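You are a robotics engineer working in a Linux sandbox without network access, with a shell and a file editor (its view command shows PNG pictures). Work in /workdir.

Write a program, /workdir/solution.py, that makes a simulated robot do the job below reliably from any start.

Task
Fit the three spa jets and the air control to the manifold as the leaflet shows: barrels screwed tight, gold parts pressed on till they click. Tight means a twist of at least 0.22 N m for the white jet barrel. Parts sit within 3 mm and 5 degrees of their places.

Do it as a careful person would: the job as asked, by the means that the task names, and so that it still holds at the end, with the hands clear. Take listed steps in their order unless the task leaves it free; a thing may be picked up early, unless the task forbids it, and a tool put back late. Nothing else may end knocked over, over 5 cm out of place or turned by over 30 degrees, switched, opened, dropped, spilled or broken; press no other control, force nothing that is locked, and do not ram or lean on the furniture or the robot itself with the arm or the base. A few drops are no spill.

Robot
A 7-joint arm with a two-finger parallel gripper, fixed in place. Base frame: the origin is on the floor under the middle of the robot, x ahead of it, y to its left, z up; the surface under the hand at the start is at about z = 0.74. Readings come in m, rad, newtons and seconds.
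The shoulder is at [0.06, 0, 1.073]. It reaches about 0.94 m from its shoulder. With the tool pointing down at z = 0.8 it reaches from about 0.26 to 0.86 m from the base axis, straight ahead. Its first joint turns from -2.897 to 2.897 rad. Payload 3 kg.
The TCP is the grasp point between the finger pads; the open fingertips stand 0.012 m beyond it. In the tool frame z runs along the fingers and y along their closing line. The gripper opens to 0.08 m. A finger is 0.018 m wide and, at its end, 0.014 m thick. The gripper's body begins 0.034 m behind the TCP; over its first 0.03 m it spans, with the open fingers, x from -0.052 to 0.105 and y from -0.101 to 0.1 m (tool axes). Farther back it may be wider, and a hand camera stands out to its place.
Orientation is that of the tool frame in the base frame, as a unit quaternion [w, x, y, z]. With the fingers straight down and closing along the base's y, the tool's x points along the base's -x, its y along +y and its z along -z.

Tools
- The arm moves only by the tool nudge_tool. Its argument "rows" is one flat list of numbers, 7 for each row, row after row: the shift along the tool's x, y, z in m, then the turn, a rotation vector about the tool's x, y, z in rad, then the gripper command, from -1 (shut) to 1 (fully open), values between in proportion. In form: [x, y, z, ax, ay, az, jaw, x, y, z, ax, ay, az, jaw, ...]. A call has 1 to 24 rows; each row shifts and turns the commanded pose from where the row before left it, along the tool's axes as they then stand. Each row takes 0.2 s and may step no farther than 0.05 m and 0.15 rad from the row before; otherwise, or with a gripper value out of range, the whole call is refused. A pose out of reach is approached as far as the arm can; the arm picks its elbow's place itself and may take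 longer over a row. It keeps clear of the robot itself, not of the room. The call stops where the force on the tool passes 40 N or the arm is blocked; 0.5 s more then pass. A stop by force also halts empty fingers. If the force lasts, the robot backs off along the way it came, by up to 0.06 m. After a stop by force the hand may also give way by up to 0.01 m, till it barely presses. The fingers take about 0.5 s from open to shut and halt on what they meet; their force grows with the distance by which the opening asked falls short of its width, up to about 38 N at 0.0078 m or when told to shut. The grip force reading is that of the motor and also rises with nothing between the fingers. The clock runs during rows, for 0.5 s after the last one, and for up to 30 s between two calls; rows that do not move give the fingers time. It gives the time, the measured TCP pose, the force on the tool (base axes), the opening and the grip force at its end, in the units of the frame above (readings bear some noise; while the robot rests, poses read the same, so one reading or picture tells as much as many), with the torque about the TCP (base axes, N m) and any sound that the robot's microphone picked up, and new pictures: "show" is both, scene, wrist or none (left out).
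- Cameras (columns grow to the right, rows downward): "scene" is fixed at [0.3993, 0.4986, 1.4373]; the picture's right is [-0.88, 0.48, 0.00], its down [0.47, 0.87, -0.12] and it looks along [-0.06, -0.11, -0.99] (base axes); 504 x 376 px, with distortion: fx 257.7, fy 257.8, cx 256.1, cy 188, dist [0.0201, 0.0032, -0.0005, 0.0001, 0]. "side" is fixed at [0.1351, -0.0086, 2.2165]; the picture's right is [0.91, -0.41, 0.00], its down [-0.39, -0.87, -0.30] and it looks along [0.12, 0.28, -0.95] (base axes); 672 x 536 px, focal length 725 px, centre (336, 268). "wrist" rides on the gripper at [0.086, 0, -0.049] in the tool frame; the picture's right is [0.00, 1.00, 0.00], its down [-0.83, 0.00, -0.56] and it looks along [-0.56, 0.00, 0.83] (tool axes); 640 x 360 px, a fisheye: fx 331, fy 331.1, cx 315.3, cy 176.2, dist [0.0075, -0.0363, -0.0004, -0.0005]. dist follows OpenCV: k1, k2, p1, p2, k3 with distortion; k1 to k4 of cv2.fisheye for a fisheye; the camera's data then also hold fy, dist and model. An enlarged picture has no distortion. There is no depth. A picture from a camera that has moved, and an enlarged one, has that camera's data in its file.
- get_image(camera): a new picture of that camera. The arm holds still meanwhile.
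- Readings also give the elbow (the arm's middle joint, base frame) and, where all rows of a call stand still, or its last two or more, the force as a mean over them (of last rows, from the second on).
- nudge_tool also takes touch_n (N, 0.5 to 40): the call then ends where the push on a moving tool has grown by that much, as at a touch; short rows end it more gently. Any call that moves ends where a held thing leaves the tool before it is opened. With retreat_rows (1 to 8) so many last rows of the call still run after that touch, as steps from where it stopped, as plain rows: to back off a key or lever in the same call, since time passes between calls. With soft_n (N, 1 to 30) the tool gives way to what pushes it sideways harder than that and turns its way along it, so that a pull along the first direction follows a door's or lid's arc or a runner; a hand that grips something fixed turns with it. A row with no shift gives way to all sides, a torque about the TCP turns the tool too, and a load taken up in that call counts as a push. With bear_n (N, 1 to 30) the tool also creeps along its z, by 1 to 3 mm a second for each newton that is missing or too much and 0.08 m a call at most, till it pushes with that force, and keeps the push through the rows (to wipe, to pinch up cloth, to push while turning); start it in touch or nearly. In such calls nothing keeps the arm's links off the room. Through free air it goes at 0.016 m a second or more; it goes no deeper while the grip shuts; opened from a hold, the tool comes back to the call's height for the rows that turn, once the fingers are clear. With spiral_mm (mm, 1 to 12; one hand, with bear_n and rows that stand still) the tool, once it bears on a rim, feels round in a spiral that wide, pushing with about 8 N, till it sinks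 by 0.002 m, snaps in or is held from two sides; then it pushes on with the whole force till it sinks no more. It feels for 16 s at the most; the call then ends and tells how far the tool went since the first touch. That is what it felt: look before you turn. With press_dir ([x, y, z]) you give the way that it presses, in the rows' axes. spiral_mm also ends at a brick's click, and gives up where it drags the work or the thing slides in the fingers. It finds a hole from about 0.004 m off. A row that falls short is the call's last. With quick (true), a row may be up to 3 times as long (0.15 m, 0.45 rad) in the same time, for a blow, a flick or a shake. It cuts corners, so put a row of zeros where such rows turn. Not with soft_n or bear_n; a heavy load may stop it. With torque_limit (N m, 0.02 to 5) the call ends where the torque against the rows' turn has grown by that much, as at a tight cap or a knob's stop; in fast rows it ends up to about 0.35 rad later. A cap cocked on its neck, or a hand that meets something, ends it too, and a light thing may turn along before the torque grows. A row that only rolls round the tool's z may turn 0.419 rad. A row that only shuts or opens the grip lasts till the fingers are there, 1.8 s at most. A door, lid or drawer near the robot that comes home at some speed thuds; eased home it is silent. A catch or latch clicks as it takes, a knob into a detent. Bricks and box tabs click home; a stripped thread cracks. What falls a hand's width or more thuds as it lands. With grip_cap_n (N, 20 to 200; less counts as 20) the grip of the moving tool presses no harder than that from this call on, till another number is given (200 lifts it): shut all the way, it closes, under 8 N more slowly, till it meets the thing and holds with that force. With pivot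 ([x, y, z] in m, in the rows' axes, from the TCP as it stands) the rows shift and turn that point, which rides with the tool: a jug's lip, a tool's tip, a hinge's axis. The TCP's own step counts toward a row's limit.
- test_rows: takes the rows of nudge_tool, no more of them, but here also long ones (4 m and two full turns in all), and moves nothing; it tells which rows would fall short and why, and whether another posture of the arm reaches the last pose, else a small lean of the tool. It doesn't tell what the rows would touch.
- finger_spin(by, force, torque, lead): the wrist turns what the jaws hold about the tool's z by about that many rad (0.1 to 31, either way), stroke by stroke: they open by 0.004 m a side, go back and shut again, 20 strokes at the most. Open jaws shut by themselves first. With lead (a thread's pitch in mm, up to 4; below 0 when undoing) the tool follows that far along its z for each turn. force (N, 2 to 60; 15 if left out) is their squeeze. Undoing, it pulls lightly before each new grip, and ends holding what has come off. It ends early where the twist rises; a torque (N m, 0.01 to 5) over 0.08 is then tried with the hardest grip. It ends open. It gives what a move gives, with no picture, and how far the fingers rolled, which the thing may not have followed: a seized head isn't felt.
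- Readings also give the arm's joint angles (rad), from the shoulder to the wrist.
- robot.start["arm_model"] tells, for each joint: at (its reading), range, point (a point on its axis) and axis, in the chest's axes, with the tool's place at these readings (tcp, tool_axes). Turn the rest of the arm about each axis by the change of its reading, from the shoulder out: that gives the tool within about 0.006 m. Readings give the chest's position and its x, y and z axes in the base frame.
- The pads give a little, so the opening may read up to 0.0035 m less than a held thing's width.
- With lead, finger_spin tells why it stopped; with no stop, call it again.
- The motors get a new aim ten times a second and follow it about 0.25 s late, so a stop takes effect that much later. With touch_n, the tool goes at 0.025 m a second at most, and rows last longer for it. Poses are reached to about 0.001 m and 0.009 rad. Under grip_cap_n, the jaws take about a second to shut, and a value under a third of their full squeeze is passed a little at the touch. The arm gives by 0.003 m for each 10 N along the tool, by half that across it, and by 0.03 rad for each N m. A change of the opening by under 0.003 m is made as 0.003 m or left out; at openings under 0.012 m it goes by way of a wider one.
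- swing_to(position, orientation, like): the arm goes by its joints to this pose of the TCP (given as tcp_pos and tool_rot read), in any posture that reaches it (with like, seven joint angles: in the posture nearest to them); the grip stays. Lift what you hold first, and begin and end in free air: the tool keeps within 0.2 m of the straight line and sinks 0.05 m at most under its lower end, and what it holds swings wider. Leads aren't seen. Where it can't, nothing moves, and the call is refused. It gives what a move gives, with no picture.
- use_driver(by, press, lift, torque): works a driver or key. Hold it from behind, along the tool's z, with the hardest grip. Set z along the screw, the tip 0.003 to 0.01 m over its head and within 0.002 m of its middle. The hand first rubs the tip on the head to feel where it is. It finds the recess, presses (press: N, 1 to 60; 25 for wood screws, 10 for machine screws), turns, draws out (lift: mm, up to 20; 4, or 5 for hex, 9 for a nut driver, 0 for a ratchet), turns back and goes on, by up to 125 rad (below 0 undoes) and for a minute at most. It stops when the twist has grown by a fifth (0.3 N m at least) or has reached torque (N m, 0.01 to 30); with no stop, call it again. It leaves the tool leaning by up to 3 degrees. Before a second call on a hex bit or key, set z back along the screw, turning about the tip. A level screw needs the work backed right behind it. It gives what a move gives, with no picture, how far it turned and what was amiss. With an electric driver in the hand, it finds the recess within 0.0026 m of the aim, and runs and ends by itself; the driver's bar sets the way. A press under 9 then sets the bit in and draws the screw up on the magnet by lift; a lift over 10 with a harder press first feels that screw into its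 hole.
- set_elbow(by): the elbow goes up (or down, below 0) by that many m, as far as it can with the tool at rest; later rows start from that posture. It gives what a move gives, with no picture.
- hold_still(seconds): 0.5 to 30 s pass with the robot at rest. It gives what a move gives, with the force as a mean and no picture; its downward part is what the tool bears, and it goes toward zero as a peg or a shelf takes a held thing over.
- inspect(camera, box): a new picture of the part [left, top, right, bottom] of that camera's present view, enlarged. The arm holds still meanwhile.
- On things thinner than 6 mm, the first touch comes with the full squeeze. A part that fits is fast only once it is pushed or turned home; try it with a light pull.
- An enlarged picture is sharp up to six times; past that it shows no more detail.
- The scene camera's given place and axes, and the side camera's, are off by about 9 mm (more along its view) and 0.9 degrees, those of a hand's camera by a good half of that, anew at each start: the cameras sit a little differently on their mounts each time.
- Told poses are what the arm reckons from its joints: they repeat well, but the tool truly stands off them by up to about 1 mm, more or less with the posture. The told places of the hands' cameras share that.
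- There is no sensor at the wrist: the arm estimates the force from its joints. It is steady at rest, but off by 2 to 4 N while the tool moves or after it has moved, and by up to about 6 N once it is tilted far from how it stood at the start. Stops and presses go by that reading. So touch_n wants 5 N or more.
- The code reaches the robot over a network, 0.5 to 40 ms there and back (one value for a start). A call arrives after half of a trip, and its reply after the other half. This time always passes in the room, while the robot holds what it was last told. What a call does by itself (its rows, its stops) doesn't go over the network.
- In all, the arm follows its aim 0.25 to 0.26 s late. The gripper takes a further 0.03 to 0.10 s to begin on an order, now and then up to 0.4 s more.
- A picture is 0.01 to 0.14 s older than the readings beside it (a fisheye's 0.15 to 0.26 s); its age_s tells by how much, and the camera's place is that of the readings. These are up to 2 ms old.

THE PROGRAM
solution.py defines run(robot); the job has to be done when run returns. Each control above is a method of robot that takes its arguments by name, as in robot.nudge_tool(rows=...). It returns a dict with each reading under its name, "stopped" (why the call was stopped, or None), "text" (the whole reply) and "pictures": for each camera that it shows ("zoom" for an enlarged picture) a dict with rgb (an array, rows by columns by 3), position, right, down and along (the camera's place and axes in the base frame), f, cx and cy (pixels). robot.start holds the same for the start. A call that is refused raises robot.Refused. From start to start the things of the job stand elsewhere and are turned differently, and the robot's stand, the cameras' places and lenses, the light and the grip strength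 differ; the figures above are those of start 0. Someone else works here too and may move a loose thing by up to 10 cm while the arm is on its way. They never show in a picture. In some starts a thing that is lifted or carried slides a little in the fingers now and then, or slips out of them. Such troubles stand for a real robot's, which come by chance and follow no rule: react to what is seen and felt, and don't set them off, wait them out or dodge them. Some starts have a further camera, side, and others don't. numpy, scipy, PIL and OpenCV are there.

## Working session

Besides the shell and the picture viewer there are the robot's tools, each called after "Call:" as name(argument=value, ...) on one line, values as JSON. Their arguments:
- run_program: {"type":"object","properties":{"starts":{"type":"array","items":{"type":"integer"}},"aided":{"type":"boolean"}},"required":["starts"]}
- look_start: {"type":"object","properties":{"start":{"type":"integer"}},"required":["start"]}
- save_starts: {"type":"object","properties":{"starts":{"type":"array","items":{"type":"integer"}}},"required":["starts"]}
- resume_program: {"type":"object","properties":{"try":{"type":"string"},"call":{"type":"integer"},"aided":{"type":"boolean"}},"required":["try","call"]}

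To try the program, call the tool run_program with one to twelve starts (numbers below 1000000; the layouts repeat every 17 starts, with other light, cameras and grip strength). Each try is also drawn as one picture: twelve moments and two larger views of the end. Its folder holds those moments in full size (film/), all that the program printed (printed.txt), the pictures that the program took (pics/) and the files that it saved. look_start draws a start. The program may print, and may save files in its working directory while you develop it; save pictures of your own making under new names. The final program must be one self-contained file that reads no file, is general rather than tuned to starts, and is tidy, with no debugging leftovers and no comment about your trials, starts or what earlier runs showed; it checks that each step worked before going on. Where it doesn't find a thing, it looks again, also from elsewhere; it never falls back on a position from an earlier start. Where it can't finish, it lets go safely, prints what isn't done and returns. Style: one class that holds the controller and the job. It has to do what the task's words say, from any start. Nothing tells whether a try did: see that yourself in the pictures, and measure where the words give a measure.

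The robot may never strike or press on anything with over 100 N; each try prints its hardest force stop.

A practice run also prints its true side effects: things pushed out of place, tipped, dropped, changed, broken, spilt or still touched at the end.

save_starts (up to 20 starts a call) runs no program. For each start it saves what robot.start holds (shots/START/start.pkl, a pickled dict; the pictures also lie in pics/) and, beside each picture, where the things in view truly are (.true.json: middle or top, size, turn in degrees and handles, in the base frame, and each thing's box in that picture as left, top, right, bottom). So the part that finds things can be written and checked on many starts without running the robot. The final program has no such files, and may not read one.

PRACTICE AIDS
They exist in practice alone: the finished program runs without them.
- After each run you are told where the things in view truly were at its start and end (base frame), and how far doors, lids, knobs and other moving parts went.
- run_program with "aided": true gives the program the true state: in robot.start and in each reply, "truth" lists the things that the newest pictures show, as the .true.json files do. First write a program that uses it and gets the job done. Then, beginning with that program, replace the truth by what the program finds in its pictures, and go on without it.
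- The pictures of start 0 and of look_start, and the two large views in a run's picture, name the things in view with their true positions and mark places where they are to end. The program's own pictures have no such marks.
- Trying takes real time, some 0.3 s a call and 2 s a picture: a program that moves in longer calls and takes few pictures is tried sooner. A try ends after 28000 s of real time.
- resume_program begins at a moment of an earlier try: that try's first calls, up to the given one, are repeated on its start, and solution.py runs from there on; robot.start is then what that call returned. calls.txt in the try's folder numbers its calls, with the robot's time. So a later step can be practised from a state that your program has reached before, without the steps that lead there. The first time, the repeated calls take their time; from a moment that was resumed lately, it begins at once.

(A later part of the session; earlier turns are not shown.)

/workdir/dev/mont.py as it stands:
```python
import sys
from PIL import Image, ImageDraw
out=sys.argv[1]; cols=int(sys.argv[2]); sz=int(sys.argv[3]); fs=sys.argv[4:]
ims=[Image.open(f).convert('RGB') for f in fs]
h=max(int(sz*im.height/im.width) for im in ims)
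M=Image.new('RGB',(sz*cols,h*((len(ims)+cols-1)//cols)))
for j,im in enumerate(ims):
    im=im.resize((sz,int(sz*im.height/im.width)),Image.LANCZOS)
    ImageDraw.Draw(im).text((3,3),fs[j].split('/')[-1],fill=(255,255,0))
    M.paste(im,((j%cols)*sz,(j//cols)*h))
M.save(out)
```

Call:
run_program(starts=[17,18,19,20,21,22,23,24,25], aided=true)

```text
start 17: the program ran to its end; ended at 28 s after 20 calls; force stops 0; side effects: none; picture: runs/013_start17/film.png
truly, at the start (base frame, m): black gasket middle [0.207, 0.348, 0.76], turned -15.0 degrees; blue nozzle middle [0.062, 0.459, 0.754], turned -35.0 degrees; silver ball spout middle [0.665, 0.045, 0.756], turned -129.0 degrees; black gasket middle [0.228, 0.425, 0.76], turned -15.0 degrees; blue nozzle middle [0.431, 0.459, 0.754], turned -23.0 degrees; silver ball spout middle [0.631, -0.072, 0.756], turned -118.0 degrees; black gasket middle [0.248, 0.503, 0.76], turned -15.0 degrees; blue nozzle middle [0.305, 0.612, 0.754], turned 34.0 degrees; silver ball spout middle [0.547, 0.434, 0.756], turned -144.0 degrees; red air spool middle [0.773, 0.301, 0.76], turned 47.0 degrees; white jet barrel middle [0.097, 0.676, 0.763], turned -88.0 degrees; gold face ring middle [0.354, 0.234, 0.752], turned 128.0 degrees; white jet barrel middle [0.003, 0.575, 0.763], turned -66.0 degrees; gold face ring middle [0.467, 0.166, 0.752], turned -51.0 degrees; white jet barrel middle [0.152, 0.759, 0.763], turned -80.0 degrees; gold face ring middle [0.783, 0.158, 0.752], turned 145.0 degrees
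truly, at the end (base frame, m): black gasket middle [0.207, 0.348, 0.76], turned -15.0 degrees; blue nozzle middle [0.062, 0.459, 0.754], turned -35.0 degrees; silver ball spout middle [0.665, 0.045, 0.756], turned -129.0 degrees; black gasket middle [0.228, 0.425, 0.76], turned -15.0 degrees; blue nozzle middle [0.431, 0.459, 0.754], turned -23.0 degrees; silver ball spout middle [0.631, -0.072, 0.756], turned -118.0 degrees; black gasket middle [0.248, 0.503, 0.76], turned -15.0 degrees; blue nozzle middle [0.305, 0.612, 0.754], turned 34.0 degrees; silver ball spout middle [0.547, 0.434, 0.756], turned -144.0 degrees; red air spool middle [0.773, 0.301, 0.76], turned 47.0 degrees; white jet barrel middle [0.097, 0.676, 0.763], turned -88.0 degrees; gold face ring middle [0.354, 0.234, 0.752], turned 128.0 degrees; white jet barrel middle [0.003, 0.575, 0.763], turned -66.0 degrees; gold face ring middle [0.467, 0.166, 0.752], turned -51.0 degrees; white jet barrel middle [0.152, 0.759, 0.763], turned -80.0 degrees; gold face ring middle [0.783, 0.158, 0.752], turned 145.0 degrees
manifold 0.7998285 [0.424 0.348 0.808] 2.3387411976724017
manifold 1.008564 [0.416 0.356 0.808] 2.4085543677521746

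start 18: the program ran to its end; ended at 27 s after 20 calls; force stops 0; side effects: none; picture: runs/013_start18/film.png
truly, at the start (base frame, m): black gasket middle [0.2, 0.467, 0.76], turned -53.0 degrees; blue nozzle middle [0.084, 0.524, 0.754], turned 55.0 degrees; silver ball spout middle [0.773, 0.064, 0.756], turned 147.0 degrees; black gasket middle [0.264, 0.515, 0.76], turned -53.0 degrees; blue nozzle middle [0.375, 0.273, 0.754], turned -33.0 degrees; silver ball spout middle [0.691, 0.05, 0.756], turned 85.0 degrees; black gasket middle [0.327, 0.563, 0.76], turned -53.0 degrees; blue nozzle middle [0.15, 0.654, 0.754], turned 88.0 degrees; silver ball spout middle [0.696, 0.254, 0.756], turned -73.0 degrees; red air spool middle [0.736, -0.109, 0.76], turned 164.0 degrees; white jet barrel middle [0.317, 0.35, 0.763], turned -107.0 degrees; gold face ring middle [0.562, 0.07, 0.752], turned 161.0 degrees; white jet barrel middle [0.477, 0.471, 0.763], turned -7.0 degrees; gold face ring middle [0.326, 0.224, 0.752], turned 155.0 degrees; white jet barrel middle [0.027, 0.637, 0.763], turned -173.0 degrees; gold face ring middle [0.608, 0.358, 0.752], turned 142.0 degrees
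truly, at the end (base frame, m): black gasket middle [0.2, 0.467, 0.76], turned -53.0 degrees; blue nozzle middle [0.084, 0.524, 0.754], turned 55.0 degrees; silver ball spout middle [0.773, 0.064, 0.756], turned 147.0 degrees; black gasket middle [0.264, 0.515, 0.76], turned -53.0 degrees; blue nozzle middle [0.375, 0.273, 0.754], turned -33.0 degrees; silver ball spout middle [0.691, 0.05, 0.756], turned 85.0 degrees; black gasket middle [0.327, 0.563, 0.76], turned -53.0 degrees; blue nozzle middle [0.15, 0.654, 0.754], turned 88.0 degrees; silver ball spout middle [0.696, 0.254, 0.756], turned -73.0 degrees; red air spool middle [0.736, -0.109, 0.76], turned 164.0 degrees; white jet barrel middle [0.317, 0.35, 0.763], turned -107.0 degrees; gold face ring middle [0.562, 0.07, 0.752], turned 161.0 degrees; white jet barrel middle [0.477, 0.471, 0.763], turned -7.0 degrees; gold face ring middle [0.326, 0.224, 0.752], turned 155.0 degrees; white jet barrel middle [0.027, 0.637, 0.763], turned -173.0 degrees; gold face ring middle [0.608, 0.358, 0.752], turned 142.0 degrees
manifold 0.87170887 [0.456 0.304 0.808] 2.3736477827122884
manifold 0.98788214 [0.456 0.32  0.808] 2.4085543677521746

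start 19: the program ran to its end; ended at 27 s after 20 calls; force stops 0; side effects: none; picture: runs/013_start19/film.png
truly, at the start (base frame, m): black gasket middle [0.218, 0.488, 0.76], turned -46.0 degrees; blue nozzle middle [0.272, 0.4, 0.754], turned 146.0 degrees; silver ball spout middle [0.668, 0.0, 0.756], turned -32.0 degrees; black gasket middle [0.275, 0.544, 0.76], turned -46.0 degrees; blue nozzle middle [0.388, 0.502, 0.754], turned -66.0 degrees; silver ball spout middle [0.621, 0.285, 0.756], turned -159.0 degrees; black gasket middle [0.332, 0.6, 0.76], turned -46.0 degrees; blue nozzle middle [0.127, 0.368, 0.754], turned 70.0 degrees; silver ball spout middle [0.426, 0.454, 0.756], turned -127.0 degrees; red air spool middle [0.702, 0.29, 0.76], turned 14.0 degrees; white jet barrel middle [0.294, 0.734, 0.763], turned 74.0 degrees; gold face ring middle [0.506, 0.065, 0.752], turned 56.0 degrees; white jet barrel middle [0.306, 0.248, 0.763], turned -92.0 degrees; gold face ring middle [0.749, 0.07, 0.752], turned -16.0 degrees; white jet barrel middle [0.094, 0.553, 0.763], turned 67.0 degrees; gold face ring middle [0.48, 0.392, 0.752], turned -153.0 degrees
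truly, at the end (base frame, m): black gasket middle [0.218, 0.488, 0.76], turned -46.0 degrees; blue nozzle middle [0.272, 0.4, 0.754], turned 146.0 degrees; silver ball spout middle [0.668, 0.0, 0.756], turned -32.0 degrees; black gasket middle [0.275, 0.544, 0.76], turned -46.0 degrees; blue nozzle middle [0.388, 0.502, 0.754], turned -66.0 degrees; silver ball spout middle [0.621, 0.285, 0.756], turned -159.0 degrees; black gasket middle [0.332, 0.6, 0.76], turned -46.0 degrees; blue nozzle middle [0.127, 0.368, 0.754], turned 70.0 degrees; silver ball spout middle [0.426, 0.454, 0.756], turned -127.0 degrees; red air spool middle [0.702, 0.29, 0.76], turned 14.0 degrees; white jet barrel middle [0.294, 0.734, 0.763], turned 74.0 degrees; gold face ring middle [0.506, 0.065, 0.752], turned 56.0 degrees; white jet barrel middle [0.306, 0.248, 0.763], turned -92.0 degrees; gold face ring middle [0.749, 0.07, 0.752], turned -16.0 degrees; white jet barrel middle [0.094, 0.553, 0.763], turned 67.0 degrees; gold face ring middle [0.48, 0.392, 0.752], turned -153.0 degrees
manifold 0.31437683 [0.404 0.376 0.808] 2.3736477827122884
manifold 1.0726099 [0.424 0.356 0.808] 2.3387411976724017

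start 20: the program ran to its end; ended at 27 s after 20 calls; force stops 0; side effects: none; picture: runs/013_start20/film.png
truly, at the start (base frame, m): black gasket middle [0.156, 0.683, 0.76], turned -77.0 degrees; blue nozzle middle [0.137, 0.803, 0.754], turned -143.0 degrees; silver ball spout middle [0.547, 0.113, 0.756], turned -139.0 degrees; black gasket middle [0.234, 0.702, 0.76], turned -77.0 degrees; blue nozzle middle [0.298, 0.52, 0.754], turned -1.0 degrees; silver ball spout middle [0.461, 0.221, 0.756], turned 134.0 degrees; black gasket middle [0.312, 0.72, 0.76], turned -77.0 degrees; blue nozzle middle [0.388, 0.434, 0.754], turned -125.0 degrees; silver ball spout middle [0.358, 0.393, 0.756], turned 122.0 degrees; red air spool middle [0.555, 0.283, 0.76], turned -117.0 degrees; white jet barrel middle [0.038, 0.753, 0.763], turned 163.0 degrees; gold face ring middle [0.727, 0.164, 0.752], turned -166.0 degrees; white jet barrel middle [0.07, 0.592, 0.763], turned -87.0 degrees; gold face ring middle [0.57, 0.513, 0.752], turned 173.0 degrees; white jet barrel middle [0.392, 0.656, 0.763], turned -40.0 degrees; gold face ring middle [0.737, 0.43, 0.752], turned -4.0 degrees
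truly, at the end (base frame, m): black gasket middle [0.156, 0.683, 0.76], turned -77.0 degrees; blue nozzle middle [0.137, 0.803, 0.754], turned -143.0 degrees; silver ball spout middle [0.547, 0.113, 0.756], turned -139.0 degrees; black gasket middle [0.234, 0.702, 0.76], turned -77.0 degrees; blue nozzle middle [0.298, 0.52, 0.754], turned -1.0 degrees; silver ball spout middle [0.461, 0.221, 0.756], turned 134.0 degrees; black gasket middle [0.312, 0.72, 0.76], turned -77.0 degrees; blue nozzle middle [0.388, 0.434, 0.754], turned -125.0 degrees; silver ball spout middle [0.358, 0.393, 0.756], turned 122.0 degrees; red air spool middle [0.555, 0.283, 0.76], turned -117.0 degrees; white jet barrel middle [0.038, 0.753, 0.763], turned 163.0 degrees; gold face ring middle [0.727, 0.164, 0.752], turned -166.0 degrees; white jet barrel middle [0.07, 0.592, 0.763], turned -87.0 degrees; gold face ring middle [0.57, 0.513, 0.752], turned 173.0 degrees; white jet barrel middle [0.392, 0.656, 0.763], turned -40.0 degrees; gold face ring middle [0.737, 0.43, 0.752], turned -4.0 degrees
manifold 0.9608555 [0.424 0.5   0.808] 2.3736477827122884
manifold 1.0016036 [0.428 0.496 0.808] 2.3736477827122884

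start 21: the program ran to its end; ended at 29 s after 20 calls; force stops 0; side effects: none; picture: runs/013_start21/film.png
truly, at the start (base frame, m): black gasket middle [0.149, 0.538, 0.76], turned -42.0 degrees; blue nozzle middle [0.37, 0.588, 0.754], turned 64.0 degrees; silver ball spout middle [0.521, 0.127, 0.756], turned -97.0 degrees; black gasket middle [0.203, 0.598, 0.76], turned -42.0 degrees; blue nozzle middle [-0.109, 0.615, 0.754], turned 30.0 degrees; silver ball spout middle [0.606, 0.242, 0.756], turned 76.0 degrees; black gasket middle [0.257, 0.657, 0.76], turned -42.0 degrees; blue nozzle middle [0.108, 0.809, 0.754], turned -163.0 degrees; silver ball spout middle [0.741, 0.229, 0.756], turned 26.0 degrees; red air spool middle [0.536, 0.278, 0.76], turned -4.0 degrees; white jet barrel middle [-0.047, 0.653, 0.763], turned -25.0 degrees; gold face ring middle [0.414, 0.465, 0.752], turned 105.0 degrees; white jet barrel middle [0.077, 0.747, 0.763], turned -30.0 degrees; gold face ring middle [0.393, 0.247, 0.752], turned -90.0 degrees; white jet barrel middle [0.024, 0.572, 0.763], turned 179.0 degrees; gold face ring middle [0.656, 0.33, 0.752], turned -88.0 degrees
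truly, at the end (base frame, m): black gasket middle [0.149, 0.538, 0.76], turned -42.0 degrees; blue nozzle middle [0.37, 0.588, 0.754], turned 64.0 degrees; silver ball spout middle [0.521, 0.127, 0.756], turned -97.0 degrees; black gasket middle [0.203, 0.598, 0.76], turned -42.0 degrees; blue nozzle middle [-0.109, 0.615, 0.754], turned 30.0 degrees; silver ball spout middle [0.606, 0.242, 0.756], turned 76.0 degrees; black gasket middle [0.257, 0.657, 0.76], turned -42.0 degrees; blue nozzle middle [0.108, 0.809, 0.754], turned -163.0 degrees; silver ball spout middle [0.741, 0.229, 0.756], turned 26.0 degrees; red air spool middle [0.536, 0.278, 0.76], turned -4.0 degrees; white jet barrel middle [-0.047, 0.653, 0.763], turned -25.0 degrees; gold face ring middle [0.414, 0.465, 0.752], turned 105.0 degrees; white jet barrel middle [0.077, 0.747, 0.763], turned -30.0 degrees; gold face ring middle [0.393, 0.247, 0.752], turned -90.0 degrees; white jet barrel middle [0.024, 0.572, 0.763], turned 179.0 degrees; gold face ring middle [0.656, 0.33, 0.752], turned -88.0 degrees
manifold 0.68958664 [0.36  0.408 0.808] 2.3736477827122884
manifold 1.1169443 [0.356 0.424 0.808] 2.4085543677521746

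start 22: the program ran to its end; ended at 27 s after 20 calls; force stops 0; side effects: none; picture: runs/013_start22/film.png
truly, at the start (base frame, m): black gasket middle [0.192, 0.47, 0.76], turned -45.0 degrees; blue nozzle middle [0.362, 0.333, 0.754], turned -37.0 degrees; silver ball spout middle [0.638, -0.026, 0.756], turned 114.0 degrees; black gasket middle [0.248, 0.527, 0.76], turned -45.0 degrees; blue nozzle middle [0.125, 0.539, 0.754], turned -34.0 degrees; silver ball spout middle [0.324, 0.295, 0.756], turned -83.0 degrees; black gasket middle [0.305, 0.583, 0.76], turned -45.0 degrees; blue nozzle middle [0.417, 0.56, 0.754], turned -113.0 degrees; silver ball spout middle [0.569, 0.059, 0.756], turned -42.0 degrees; red air spool middle [0.658, 0.268, 0.76], turned 131.0 degrees; white jet barrel middle [0.029, 0.602, 0.763], turned -140.0 degrees; gold face ring middle [0.77, 0.148, 0.752], turned 117.0 degrees; white jet barrel middle [0.238, 0.844, 0.763], turned -142.0 degrees; gold face ring middle [0.599, 0.167, 0.752], turned 118.0 degrees; white jet barrel middle [0.225, 0.632, 0.763], turned 54.0 degrees; gold face ring middle [0.694, 0.034, 0.752], turned 164.0 degrees
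truly, at the end (base frame, m): black gasket middle [0.192, 0.47, 0.76], turned -45.0 degrees; blue nozzle middle [0.362, 0.333, 0.754], turned -37.0 degrees; silver ball spout middle [0.638, -0.026, 0.756], turned 114.0 degrees; black gasket middle [0.248, 0.527, 0.76], turned -45.0 degrees; blue nozzle middle [0.125, 0.539, 0.754], turned -34.0 degrees; silver ball spout middle [0.324, 0.295, 0.756], turned -83.0 degrees; black gasket middle [0.305, 0.583, 0.76], turned -45.0 degrees; blue nozzle middle [0.417, 0.56, 0.754], turned -113.0 degrees; silver ball spout middle [0.569, 0.059, 0.756], turned -42.0 degrees; red air spool middle [0.658, 0.268, 0.76], turned 131.0 degrees; white jet barrel middle [0.029, 0.602, 0.763], turned -140.0 degrees; gold face ring middle [0.77, 0.148, 0.752], turned 117.0 degrees; white jet barrel middle [0.238, 0.844, 0.763], turned -142.0 degrees; gold face ring middle [0.599, 0.167, 0.752], turned 118.0 degrees; white jet barrel middle [0.225, 0.632, 0.763], turned 54.0 degrees; gold face ring middle [0.694, 0.034, 0.752], turned 164.0 degrees
manifold 1.0642762 [0.464 0.396 0.808] 2.3736477827122884
manifold 0.97157764 [0.456 0.384 0.808] 2.4085543677521746

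start 23: the program ran to its end; ended at 26 s after 20 calls; force stops 0; side effects: none; picture: runs/013_start23/film.png
truly, at the start (base frame, m): black gasket middle [0.513, 0.266, 0.76], turned -79.0 degrees; blue nozzle middle [0.771, 0.459, 0.754], turned 20.0 degrees; silver ball spout middle [0.496, -0.466, 0.756], turned -26.0 degrees; black gasket middle [0.592, 0.281, 0.76], turned -79.0 degrees; blue nozzle middle [0.671, 0.6, 0.754], turned -171.0 degrees; silver ball spout middle [0.809, -0.442, 0.756], turned -52.0 degrees; black gasket middle [0.67, 0.297, 0.76], turned -79.0 degrees; blue nozzle middle [0.499, 0.382, 0.754], turned -139.0 degrees; silver ball spout middle [0.744, -0.174, 0.756], turned -100.0 degrees; red air spool middle [0.696, -0.354, 0.76], turned 98.0 degrees; white jet barrel middle [0.719, 0.391, 0.763], turned -17.0 degrees; gold face ring middle [0.526, -0.041, 0.752], turned 56.0 degrees; white jet barrel middle [0.533, 0.474, 0.763], turned 36.0 degrees; gold face ring middle [0.619, -0.218, 0.752], turned 98.0 degrees; white jet barrel middle [0.879, 0.293, 0.763], turned -32.0 degrees; gold face ring middle [0.509, -0.341, 0.752], turned -115.0 degrees
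truly, at the end (base frame, m): black gasket middle [0.513, 0.266, 0.76], turned -79.0 degrees; blue nozzle middle [0.771, 0.459, 0.754], turned 20.0 degrees; silver ball spout middle [0.496, -0.466, 0.756], turned -26.0 degrees; black gasket middle [0.592, 0.281, 0.76], turned -79.0 degrees; blue nozzle middle [0.671, 0.6, 0.754], turned -171.0 degrees; silver ball spout middle [0.809, -0.442, 0.756], turned -52.0 degrees; black gasket middle [0.67, 0.297, 0.76], turned -79.0 degrees; blue nozzle middle [0.499, 0.382, 0.754], turned -139.0 degrees; silver ball spout middle [0.744, -0.174, 0.756], turned -100.0 degrees; red air spool middle [0.696, -0.354, 0.76], turned 98.0 degrees; white jet barrel middle [0.719, 0.391, 0.763], turned -17.0 degrees; gold face ring middle [0.526, -0.041, 0.752], turned 56.0 degrees; white jet barrel middle [0.533, 0.474, 0.763], turned 36.0 degrees; gold face ring middle [0.619, -0.218, 0.752], turned 98.0 degrees; white jet barrel middle [0.879, 0.293, 0.763], turned -32.0 degrees; gold face ring middle [0.509, -0.341, 0.752], turned -115.0 degrees
manifold 0.9647236 [0.632 0.032 0.808] 1.5707963267948966
manifold 0.9781461 [0.652 0.052 0.808] 1.5707963267948966

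start 24: the program ran to its end; ended at 25 s after 20 calls; force stops 0; side effects: none; picture: runs/013_start24/film.png
truly, at the start (base frame, m): black gasket middle [0.575, -0.127, 0.76], turned -132.0 degrees; blue nozzle middle [0.36, -0.135, 0.754], turned 26.0 degrees; silver ball spout middle [0.259, -0.361, 0.756], turned -19.0 degrees; black gasket middle [0.635, -0.181, 0.76], turned -132.0 degrees; blue nozzle middle [0.505, -0.069, 0.754], turned -51.0 degrees; silver ball spout middle [0.451, -0.366, 0.756], turned -70.0 degrees; black gasket middle [0.694, -0.234, 0.76], turned -132.0 degrees; blue nozzle middle [0.538, -0.319, 0.754], turned 121.0 degrees; silver ball spout middle [0.35, -0.447, 0.756], turned 88.0 degrees; red air spool middle [0.079, -0.555, 0.76], turned -169.0 degrees; white jet barrel middle [0.411, -0.181, 0.763], turned 72.0 degrees; gold face ring middle [0.048, -0.486, 0.752], turned -146.0 degrees; white jet barrel middle [0.665, -0.039, 0.763], turned 10.0 degrees; gold face ring middle [0.176, -0.327, 0.752], turned 135.0 degrees; white jet barrel middle [0.849, -0.152, 0.763], turned 100.0 degrees; gold face ring middle [0.146, -0.698, 0.752], turned -162.0 degrees
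truly, at the end (base frame, m): black gasket middle [0.575, -0.127, 0.76], turned -132.0 degrees; blue nozzle middle [0.36, -0.135, 0.754], turned 26.0 degrees; silver ball spout middle [0.259, -0.361, 0.756], turned -19.0 degrees; black gasket middle [0.635, -0.181, 0.76], turned -132.0 degrees; blue nozzle middle [0.505, -0.069, 0.754], turned -51.0 degrees; silver ball spout middle [0.451, -0.366, 0.756], turned -70.0 degrees; black gasket middle [0.694, -0.234, 0.76], turned -132.0 degrees; blue nozzle middle [0.538, -0.319, 0.754], turned 121.0 degrees; silver ball spout middle [0.35, -0.447, 0.756], turned 88.0 degrees; red air spool middle [0.079, -0.555, 0.76], turned -169.0 degrees; white jet barrel middle [0.411, -0.181, 0.763], turned 72.0 degrees; gold face ring middle [0.048, -0.486, 0.752], turned -146.0 degrees; white jet barrel middle [0.665, -0.039, 0.763], turned 10.0 degrees; gold face ring middle [0.176, -0.327, 0.752], turned 135.0 degrees; white jet barrel middle [0.849, -0.152, 0.763], turned 100.0 degrees; gold face ring middle [0.146, -0.698, 0.752], turned -162.0 degrees
manifold 1.045734 [ 0.384 -0.336  0.808] 0.767944870877505
manifold 0.9661093 [ 0.396 -0.324  0.808] 0.8028514559173916

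start 25: the program ran to its end; ended at 28 s after 20 calls; force stops 0; side effects: none; picture: runs/013_start25/film.png
truly, at the start (base frame, m): black gasket middle [0.157, 0.462, 0.76], turned -32.0 degrees; blue nozzle middle [-0.045, 0.646, 0.754], turned 68.0 degrees; silver ball spout middle [0.598, -0.088, 0.756], turned 149.0 degrees; black gasket middle [0.199, 0.529, 0.76], turned -32.0 degrees; blue nozzle middle [0.282, 0.365, 0.754], turned 114.0 degrees; silver ball spout middle [0.743, 0.054, 0.756], turned 124.0 degrees; black gasket middle [0.242, 0.597, 0.76], turned -32.0 degrees; blue nozzle middle [0.198, 0.376, 0.754], turned -122.0 degrees; silver ball spout middle [0.378, 0.219, 0.756], turned -83.0 degrees; red air spool middle [0.587, 0.063, 0.76], turned 114.0 degrees; white jet barrel middle [0.318, 0.671, 0.763], turned 74.0 degrees; gold face ring middle [0.685, -0.069, 0.752], turned 11.0 degrees; white jet barrel middle [0.124, 0.614, 0.763], turned 56.0 degrees; gold face ring middle [0.655, 0.245, 0.752], turned 4.0 degrees; white jet barrel middle [0.225, 0.735, 0.763], turned -4.0 degrees; gold face ring middle [0.657, 0.11, 0.752], turned 140.0 degrees
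truly, at the end (base frame, m): black gasket middle [0.157, 0.462, 0.76], turned -32.0 degrees; blue nozzle middle [-0.045, 0.646, 0.754], turned 68.0 degrees; silver ball spout middle [0.598, -0.088, 0.756], turned 149.0 degrees; black gasket middle [0.199, 0.529, 0.76], turned -32.0 degrees; blue nozzle middle [0.282, 0.365, 0.754], turned 114.0 degrees; silver ball spout middle [0.743, 0.054, 0.756], turned 124.0 degrees; black gasket middle [0.242, 0.597, 0.76], turned -32.0 degrees; blue nozzle middle [0.198, 0.376, 0.754], turned -122.0 degrees; silver ball spout middle [0.378, 0.219, 0.756], turned -83.0 degrees; red air spool middle [0.587, 0.063, 0.76], turned 114.0 degrees; white jet barrel middle [0.318, 0.671, 0.763], turned 74.0 degrees; gold face ring middle [0.685, -0.069, 0.752], turned 11.0 degrees; white jet barrel middle [0.124, 0.614, 0.763], turned 56.0 degrees; gold face ring middle [0.655, 0.245, 0.752], turned 4.0 degrees; white jet barrel middle [0.225, 0.735, 0.763], turned -4.0 degrees; gold face ring middle [0.657, 0.11, 0.752], turned 140.0 degrees
manifold 0.7658186 [0.412 0.352 0.808] 2.4085543677521746
manifold 1.0324993 [0.432 0.344 0.808] 2.4085543677521746
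```

Call:
run_program(starts=[26,27,28,29,30,31,32,33], aided=true)

```text
start 26: the program ran to its end; ended at 27 s after 20 calls; force stops 0; side effects: none; picture: runs/014_start26/film.png
truly, at the start (base frame, m): black gasket middle [0.171, 0.558, 0.76], turned -60.0 degrees; blue nozzle middle [0.122, 0.481, 0.754], turned 61.0 degrees; silver ball spout middle [0.299, 0.233, 0.756], turned -104.0 degrees; black gasket middle [0.24, 0.599, 0.76], turned -60.0 degrees; blue nozzle middle [0.224, 0.285, 0.754], turned 9.0 degrees; silver ball spout middle [0.744, 0.037, 0.756], turned -155.0 degrees; black gasket middle [0.31, 0.639, 0.76], turned -60.0 degrees; blue nozzle middle [0.47, 0.424, 0.754], turned 17.0 degrees; silver ball spout middle [0.569, 0.29, 0.756], turned 61.0 degrees; red air spool middle [0.423, 0.081, 0.76], turned -93.0 degrees; white jet barrel middle [0.152, 0.339, 0.763], turned -108.0 degrees; gold face ring middle [0.62, 0.014, 0.752], turned 62.0 degrees; white jet barrel middle [0.02, 0.635, 0.763], turned 137.0 degrees; gold face ring middle [0.624, 0.181, 0.752], turned 22.0 degrees; white jet barrel middle [0.281, 0.812, 0.763], turned 137.0 degrees; gold face ring middle [0.446, 0.19, 0.752], turned -173.0 degrees
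truly, at the end (base frame, m): black gasket middle [0.171, 0.558, 0.76], turned -60.0 degrees; blue nozzle middle [0.122, 0.481, 0.754], turned 61.0 degrees; silver ball spout middle [0.299, 0.233, 0.756], turned -104.0 degrees; black gasket middle [0.24, 0.599, 0.76], turned -60.0 degrees; blue nozzle middle [0.224, 0.285, 0.754], turned 9.0 degrees; silver ball spout middle [0.744, 0.037, 0.756], turned -155.0 degrees; black gasket middle [0.31, 0.639, 0.76], turned -60.0 degrees; blue nozzle middle [0.47, 0.424, 0.754], turned 17.0 degrees; silver ball spout middle [0.569, 0.29, 0.756], turned 61.0 degrees; red air spool middle [0.423, 0.081, 0.76], turned -93.0 degrees; white jet barrel middle [0.152, 0.339, 0.763], turned -108.0 degrees; gold face ring middle [0.62, 0.014, 0.752], turned 62.0 degrees; white jet barrel middle [0.02, 0.635, 0.763], turned 137.0 degrees; gold face ring middle [0.624, 0.181, 0.752], turned 22.0 degrees; white jet barrel middle [0.281, 0.812, 0.763], turned 137.0 degrees; gold face ring middle [0.446, 0.19, 0.752], turned -173.0 degrees
manifold 1.0898514 [0.38  0.4   0.808] 2.3736477827122884
manifold 1.0778494 [0.392 0.38  0.808] 2.4085543677521746

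start 27: the program ran to its end; ended at 25 s after 20 calls; force stops 0; side effects: none; picture: runs/014_start27/film.png
truly, at the start (base frame, m): black gasket middle [0.46, -0.041, 0.76], turned -131.0 degrees; blue nozzle middle [0.544, 0.038, 0.754], turned -44.0 degrees; silver ball spout middle [0.3, -0.213, 0.756], turned -35.0 degrees; black gasket middle [0.52, -0.093, 0.76], turned -131.0 degrees; blue nozzle middle [0.535, 0.099, 0.754], turned 178.0 degrees; silver ball spout middle [0.096, -0.38, 0.756], turned 57.0 degrees; black gasket middle [0.581, -0.146, 0.76], turned -131.0 degrees; blue nozzle middle [0.688, -0.084, 0.754], turned 93.0 degrees; silver ball spout middle [-0.031, -0.633, 0.756], turned 171.0 degrees; red air spool middle [0.19, -0.614, 0.76], turned 161.0 degrees; white jet barrel middle [0.792, -0.001, 0.763], turned -7.0 degrees; gold face ring middle [0.188, -0.452, 0.752], turned -6.0 degrees; white jet barrel middle [0.398, -0.158, 0.763], turned 98.0 degrees; gold face ring middle [0.326, -0.628, 0.752], turned -128.0 degrees; white jet barrel middle [0.639, 0.072, 0.763], turned 75.0 degrees; gold face ring middle [0.088, -0.698, 0.752], turned -12.0 degrees
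truly, at the end (base frame, m): black gasket middle [0.46, -0.041, 0.76], turned -131.0 degrees; blue nozzle middle [0.544, 0.038, 0.754], turned -44.0 degrees; silver ball spout middle [0.3, -0.213, 0.756], turned -35.0 degrees; black gasket middle [0.52, -0.093, 0.76], turned -131.0 degrees; blue nozzle middle [0.535, 0.099, 0.754], turned 178.0 degrees; silver ball spout middle [0.096, -0.38, 0.756], turned 57.0 degrees; black gasket middle [0.581, -0.146, 0.76], turned -131.0 degrees; blue nozzle middle [0.688, -0.084, 0.754], turned 93.0 degrees; silver ball spout middle [-0.031, -0.633, 0.756], turned 171.0 degrees; red air spool middle [0.19, -0.614, 0.76], turned 161.0 degrees; white jet barrel middle [0.792, -0.001, 0.763], turned -7.0 degrees; gold face ring middle [0.188, -0.452, 0.752], turned -6.0 degrees; white jet barrel middle [0.398, -0.158, 0.763], turned 98.0 degrees; gold face ring middle [0.326, -0.628, 0.752], turned -128.0 degrees; white jet barrel middle [0.639, 0.072, 0.763], turned 75.0 degrees; gold face ring middle [0.088, -0.698, 0.752], turned -12.0 degrees
manifold 0.9653641 [ 0.392 -0.316  0.808] 0.7330382858376185
manifold 1.0206175 [ 0.376 -0.32   0.808] 0.8377580409572782

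start 28: the program ran to its end; ended at 27 s after 20 calls; force stops 0; side effects: none; picture: runs/014_start28/film.png
truly, at the start (base frame, m): black gasket middle [0.474, 0.391, 0.76], turned -91.0 degrees; blue nozzle middle [0.449, 0.214, 0.754], turned -150.0 degrees; silver ball spout middle [0.692, -0.02, 0.756], turned 76.0 degrees; black gasket middle [0.554, 0.389, 0.76], turned -91.0 degrees; blue nozzle middle [0.728, 0.3, 0.754], turned -131.0 degrees; silver ball spout middle [0.606, -0.233, 0.756], turned -100.0 degrees; black gasket middle [0.634, 0.387, 0.76], turned -91.0 degrees; blue nozzle middle [0.586, 0.47, 0.754], turned -112.0 degrees; silver ball spout middle [0.516, -0.023, 0.756], turned -161.0 degrees; red air spool middle [0.576, -0.428, 0.76], turned 108.0 degrees; white jet barrel middle [0.806, 0.324, 0.763], turned 121.0 degrees; gold face ring middle [0.493, -0.238, 0.752], turned 10.0 degrees; white jet barrel middle [0.532, 0.621, 0.763], turned -149.0 degrees; gold face ring middle [0.434, 0.133, 0.752], turned -16.0 degrees; white jet barrel middle [0.469, 0.473, 0.763], turned 134.0 degrees; gold face ring middle [0.704, 0.086, 0.752], turned -166.0 degrees
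truly, at the end (base frame, m): black gasket middle [0.474, 0.391, 0.76], turned -91.0 degrees; blue nozzle middle [0.449, 0.214, 0.754], turned -150.0 degrees; silver ball spout middle [0.692, -0.02, 0.756], turned 76.0 degrees; black gasket middle [0.554, 0.389, 0.76], turned -91.0 degrees; blue nozzle middle [0.728, 0.3, 0.754], turned -131.0 degrees; silver ball spout middle [0.606, -0.233, 0.756], turned -100.0 degrees; black gasket middle [0.634, 0.387, 0.76], turned -91.0 degrees; blue nozzle middle [0.586, 0.47, 0.754], turned -112.0 degrees; silver ball spout middle [0.516, -0.023, 0.756], turned -161.0 degrees; red air spool middle [0.576, -0.428, 0.76], turned 108.0 degrees; white jet barrel middle [0.806, 0.324, 0.763], turned 121.0 degrees; gold face ring middle [0.493, -0.238, 0.752], turned 10.0 degrees; white jet barrel middle [0.532, 0.621, 0.763], turned -149.0 degrees; gold face ring middle [0.434, 0.133, 0.752], turned -16.0 degrees; white jet barrel middle [0.469, 0.473, 0.763], turned 134.0 degrees; gold face ring middle [0.704, 0.086, 0.752], turned -166.0 degrees
manifold 1.1522146 [0.588 0.08  0.808] 1.5009831567151235
manifold 1.0458989 [0.592 0.1   0.808] 1.6057029118347832

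start 29: the program ran to its end; ended at 27 s after 20 calls; force stops 0; side effects: none; picture: runs/014_start29/film.png
truly, at the start (base frame, m): black gasket middle [0.273, 0.577, 0.76], turned -32.0 degrees; blue nozzle middle [0.353, 0.829, 0.754], turned 135.0 degrees; silver ball spout middle [0.526, 0.267, 0.756], turned -140.0 degrees; black gasket middle [0.315, 0.645, 0.76], turned -32.0 degrees; blue nozzle middle [0.111, 0.801, 0.754], turned 1.0 degrees; silver ball spout middle [0.481, 0.517, 0.756], turned 159.0 degrees; black gasket middle [0.357, 0.713, 0.76], turned -32.0 degrees; blue nozzle middle [0.412, 0.592, 0.754], turned -121.0 degrees; silver ball spout middle [0.574, 0.095, 0.756], turned 144.0 degrees; red air spool middle [0.735, 0.228, 0.76], turned 65.0 degrees; white jet barrel middle [0.226, 0.771, 0.763], turned 11.0 degrees; gold face ring middle [0.712, -0.014, 0.752], turned -9.0 degrees; white jet barrel middle [0.088, 0.619, 0.763], turned 16.0 degrees; gold face ring middle [0.674, 0.144, 0.752], turned -65.0 degrees; white jet barrel middle [0.467, 0.641, 0.763], turned -165.0 degrees; gold face ring middle [0.438, 0.329, 0.752], turned 165.0 degrees
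truly, at the end (base frame, m): black gasket middle [0.273, 0.577, 0.76], turned -32.0 degrees; blue nozzle middle [0.353, 0.829, 0.754], turned 135.0 degrees; silver ball spout middle [0.526, 0.267, 0.756], turned -140.0 degrees; black gasket middle [0.315, 0.645, 0.76], turned -32.0 degrees; blue nozzle middle [0.111, 0.801, 0.754], turned 1.0 degrees; silver ball spout middle [0.481, 0.517, 0.756], turned 159.0 degrees; black gasket middle [0.357, 0.713, 0.76], turned -32.0 degrees; blue nozzle middle [0.412, 0.592, 0.754], turned -121.0 degrees; silver ball spout middle [0.574, 0.095, 0.756], turned 144.0 degrees; red air spool middle [0.735, 0.228, 0.76], turned 65.0 degrees; white jet barrel middle [0.226, 0.771, 0.763], turned 11.0 degrees; gold face ring middle [0.712, -0.014, 0.752], turned -9.0 degrees; white jet barrel middle [0.088, 0.619, 0.763], turned 16.0 degrees; gold face ring middle [0.674, 0.144, 0.752], turned -65.0 degrees; white jet barrel middle [0.467, 0.641, 0.763], turned -165.0 degrees; gold face ring middle [0.438, 0.329, 0.752], turned 165.0 degrees
manifold 0.874629 [0.48  0.432 0.808] 2.3387411976724017
manifold 1.0948912 [0.5   0.42  0.808] 2.3387411976724017

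start 30: the program ran to its end; ended at 27 s after 20 calls; force stops 0; side effects: none; picture: runs/014_start30/film.png
truly, at the start (base frame, m): black gasket middle [0.313, 0.488, 0.76], turned -40.0 degrees; blue nozzle middle [0.363, 0.213, 0.754], turned 20.0 degrees; silver ball spout middle [0.697, 0.263, 0.756], turned 101.0 degrees; black gasket middle [0.364, 0.549, 0.76], turned -40.0 degrees; blue nozzle middle [0.326, 0.282, 0.754], turned 156.0 degrees; silver ball spout middle [0.695, 0.336, 0.756], turned -80.0 degrees; black gasket middle [0.416, 0.61, 0.76], turned -40.0 degrees; blue nozzle middle [0.197, 0.534, 0.754], turned 139.0 degrees; silver ball spout middle [0.774, 0.065, 0.756], turned 160.0 degrees; red air spool middle [0.491, 0.13, 0.76], turned 37.0 degrees; white jet barrel middle [0.222, 0.627, 0.763], turned 161.0 degrees; gold face ring middle [0.814, 0.361, 0.752], turned -97.0 degrees; white jet barrel middle [0.152, 0.694, 0.763], turned -116.0 degrees; gold face ring middle [0.604, 0.035, 0.752], turned -169.0 degrees; white jet barrel middle [0.258, 0.354, 0.763], turned 137.0 degrees; gold face ring middle [0.828, 0.113, 0.752], turned -17.0 degrees
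truly, at the end (base frame, m): black gasket middle [0.313, 0.488, 0.76], turned -40.0 degrees; blue nozzle middle [0.363, 0.213, 0.754], turned 20.0 degrees; silver ball spout middle [0.697, 0.263, 0.756], turned 101.0 degrees; black gasket middle [0.364, 0.549, 0.76], turned -40.0 degrees; blue nozzle middle [0.326, 0.282, 0.754], turned 156.0 degrees; silver ball spout middle [0.695, 0.336, 0.756], turned -80.0 degrees; black gasket middle [0.416, 0.61, 0.76], turned -40.0 degrees; blue nozzle middle [0.197, 0.534, 0.754], turned 139.0 degrees; silver ball spout middle [0.774, 0.065, 0.756], turned 160.0 degrees; red air spool middle [0.491, 0.13, 0.76], turned 37.0 degrees; white jet barrel middle [0.222, 0.627, 0.763], turned 161.0 degrees; gold face ring middle [0.814, 0.361, 0.752], turned -97.0 degrees; white jet barrel middle [0.152, 0.694, 0.763], turned -116.0 degrees; gold face ring middle [0.604, 0.035, 0.752], turned -169.0 degrees; white jet barrel middle [0.258, 0.354, 0.763], turned 137.0 degrees; gold face ring middle [0.828, 0.113, 0.752], turned -17.0 degrees
manifold 0.9790087 [0.5   0.364 0.808] 2.3736477827122884
manifold 0.9377346 [0.488 0.348 0.808] 2.3736477827122884

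start 31: the program ran to its end; ended at 29 s after 20 calls; force stops 0; side effects: none; picture: runs/014_start31/film.png
truly, at the start (base frame, m): black gasket middle [0.17, 0.46, 0.76], turned -45.0 degrees; blue nozzle middle [0.151, 0.542, 0.754], turned 99.0 degrees; silver ball spout middle [0.661, 0.249, 0.756], turned -169.0 degrees; black gasket middle [0.226, 0.516, 0.76], turned -45.0 degrees; blue nozzle middle [0.197, 0.678, 0.754], turned -174.0 degrees; silver ball spout middle [0.392, 0.269, 0.756], turned -162.0 degrees; black gasket middle [0.283, 0.573, 0.76], turned -45.0 degrees; blue nozzle middle [0.167, 0.623, 0.754], turned -76.0 degrees; silver ball spout middle [0.536, 0.019, 0.756], turned 74.0 degrees; red air spool middle [0.661, 0.031, 0.76], turned -131.0 degrees; white jet barrel middle [0.294, 0.33, 0.763], turned -71.0 degrees; gold face ring middle [0.724, 0.3, 0.752], turned 105.0 degrees; white jet barrel middle [0.182, 0.344, 0.763], turned 147.0 degrees; gold face ring middle [0.396, 0.157, 0.752], turned -169.0 degrees; white jet barrel middle [0.412, 0.479, 0.763], turned 75.0 degrees; gold face ring middle [0.524, 0.45, 0.752], turned -54.0 degrees
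truly, at the end (base frame, m): black gasket middle [0.17, 0.46, 0.76], turned -45.0 degrees; blue nozzle middle [0.151, 0.542, 0.754], turned 99.0 degrees; silver ball spout middle [0.661, 0.249, 0.756], turned -169.0 degrees; black gasket middle [0.226, 0.516, 0.76], turned -45.0 degrees; blue nozzle middle [0.197, 0.678, 0.754], turned -174.0 degrees; silver ball spout middle [0.392, 0.269, 0.756], turned -162.0 degrees; black gasket middle [0.283, 0.573, 0.76], turned -45.0 degrees; blue nozzle middle [0.167, 0.623, 0.754], turned -76.0 degrees; silver ball spout middle [0.536, 0.019, 0.756], turned 74.0 degrees; red air spool middle [0.661, 0.031, 0.76], turned -131.0 degrees; white jet barrel middle [0.294, 0.33, 0.763], turned -71.0 degrees; gold face ring middle [0.724, 0.3, 0.752], turned 105.0 degrees; white jet barrel middle [0.182, 0.344, 0.763], turned 147.0 degrees; gold face ring middle [0.396, 0.157, 0.752], turned -169.0 degrees; white jet barrel middle [0.412, 0.479, 0.763], turned 75.0 degrees; gold face ring middle [0.524, 0.45, 0.752], turned -54.0 degrees
manifold 1.0049162 [0.428 0.36  0.808] 2.3387411976724017
manifold 1.0626469 [0.428 0.348 0.808] 2.4085543677521746

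start 32: the program ran to its end; ended at 27 s after 20 calls; force stops 0; side effects: none; picture: runs/014_start32/film.png
truly, at the start (base frame, m): black gasket middle [0.214, 0.606, 0.76], turned -58.0 degrees; blue nozzle middle [0.463, 0.461, 0.754], turned -4.0 degrees; silver ball spout middle [0.344, 0.401, 0.756], turned 147.0 degrees; black gasket middle [0.282, 0.648, 0.76], turned -58.0 degrees; blue nozzle middle [0.132, 0.683, 0.754], turned -11.0 degrees; silver ball spout middle [0.489, 0.544, 0.756], turned 2.0 degrees; black gasket middle [0.35, 0.69, 0.76], turned -58.0 degrees; blue nozzle middle [0.235, 0.452, 0.754], turned -117.0 degrees; silver ball spout middle [0.867, 0.24, 0.756], turned 52.0 degrees; red air spool middle [0.685, -0.013, 0.76], turned -101.0 degrees; white jet barrel middle [0.161, 0.752, 0.763], turned 145.0 degrees; gold face ring middle [0.443, 0.2, 0.752], turned -31.0 degrees; white jet barrel middle [0.041, 0.747, 0.763], turned 57.0 degrees; gold face ring middle [0.603, 0.355, 0.752], turned 79.0 degrees; white jet barrel middle [0.053, 0.623, 0.763], turned -95.0 degrees; gold face ring middle [0.789, 0.263, 0.752], turned -111.0 degrees
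truly, at the end (base frame, m): black gasket middle [0.214, 0.606, 0.76], turned -58.0 degrees; blue nozzle middle [0.463, 0.461, 0.754], turned -4.0 degrees; silver ball spout middle [0.344, 0.401, 0.756], turned 147.0 degrees; black gasket middle [0.282, 0.648, 0.76], turned -58.0 degrees; blue nozzle middle [0.132, 0.683, 0.754], turned -11.0 degrees; silver ball spout middle [0.489, 0.544, 0.756], turned 2.0 degrees; black gasket middle [0.35, 0.69, 0.76], turned -58.0 degrees; blue nozzle middle [0.235, 0.452, 0.754], turned -117.0 degrees; silver ball spout middle [0.867, 0.24, 0.756], turned 52.0 degrees; red air spool middle [0.685, -0.013, 0.76], turned -101.0 degrees; white jet barrel middle [0.161, 0.752, 0.763], turned 145.0 degrees; gold face ring middle [0.443, 0.2, 0.752], turned -31.0 degrees; white jet barrel middle [0.041, 0.747, 0.763], turned 57.0 degrees; gold face ring middle [0.603, 0.355, 0.752], turned 79.0 degrees; white jet barrel middle [0.053, 0.623, 0.763], turned -95.0 degrees; gold face ring middle [0.789, 0.263, 0.752], turned -111.0 degrees
manifold 1.051407 [0.42  0.416 0.808] 2.4085543677521746
manifold 0.94305706 [0.416 0.42  0.808] 2.4085543677521746

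start 33: the program ran to its end; ended at 27 s after 20 calls; force stops 0; side effects: none; picture: runs/014_start33/film.png
truly, at the start (base frame, m): black gasket middle [0.106, 0.525, 0.76], turned -32.0 degrees; blue nozzle middle [0.063, 0.686, 0.754], turned -21.0 degrees; silver ball spout middle [0.307, 0.361, 0.756], turned 68.0 degrees; black gasket middle [0.148, 0.592, 0.76], turned -32.0 degrees; blue nozzle middle [0.148, 0.398, 0.754], turned -60.0 degrees; silver ball spout middle [0.353, 0.217, 0.756], turned -130.0 degrees; black gasket middle [0.191, 0.66, 0.76], turned -32.0 degrees; blue nozzle middle [-0.099, 0.679, 0.754], turned 48.0 degrees; silver ball spout middle [0.442, 0.188, 0.756], turned 82.0 degrees; red air spool middle [0.328, 0.268, 0.76], turned 94.0 degrees; white jet barrel middle [0.011, 0.62, 0.763], turned 154.0 degrees; gold face ring middle [0.577, 0.291, 0.752], turned 163.0 degrees; white jet barrel middle [0.184, 0.463, 0.763], turned 28.0 degrees; gold face ring middle [0.652, 0.162, 0.752], turned -75.0 degrees; white jet barrel middle [0.097, 0.795, 0.763], turned 98.0 degrees; gold face ring middle [0.627, 0.019, 0.752], turned -109.0 degrees
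truly, at the end (base frame, m): black gasket middle [0.106, 0.525, 0.76], turned -32.0 degrees; blue nozzle middle [0.063, 0.686, 0.754], turned -21.0 degrees; silver ball spout middle [0.307, 0.361, 0.756], turned 68.0 degrees; black gasket middle [0.148, 0.592, 0.76], turned -32.0 degrees; blue nozzle middle [0.148, 0.398, 0.754], turned -60.0 degrees; silver ball spout middle [0.353, 0.217, 0.756], turned -130.0 degrees; black gasket middle [0.191, 0.66, 0.76], turned -32.0 degrees; blue nozzle middle [-0.099, 0.679, 0.754], turned 48.0 degrees; silver ball spout middle [0.442, 0.188, 0.756], turned 82.0 degrees; red air spool middle [0.328, 0.268, 0.76], turned 94.0 degrees; white jet barrel middle [0.011, 0.62, 0.763], turned 154.0 degrees; gold face ring middle [0.577, 0.291, 0.752], turned 163.0 degrees; white jet barrel middle [0.184, 0.463, 0.763], turned 28.0 degrees; gold face ring middle [0.652, 0.162, 0.752], turned -75.0 degrees; white jet barrel middle [0.097, 0.795, 0.763], turned 98.0 degrees; gold face ring middle [0.627, 0.019, 0.752], turned -109.0 degrees
manifold 1.0652968 [0.36  0.42  0.808] 2.3736477827122884
manifold 1.0283699 [0.356 0.424 0.808] 2.4085543677521746
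```

```bash
cd /workdir; python3 dev/mont.py pics/m.png 5 400 $(ls runs/014_start28/pics/*zoom.png) $(ls runs/013_start20/pics/*zoom.png)
```

```text
(no output)
```

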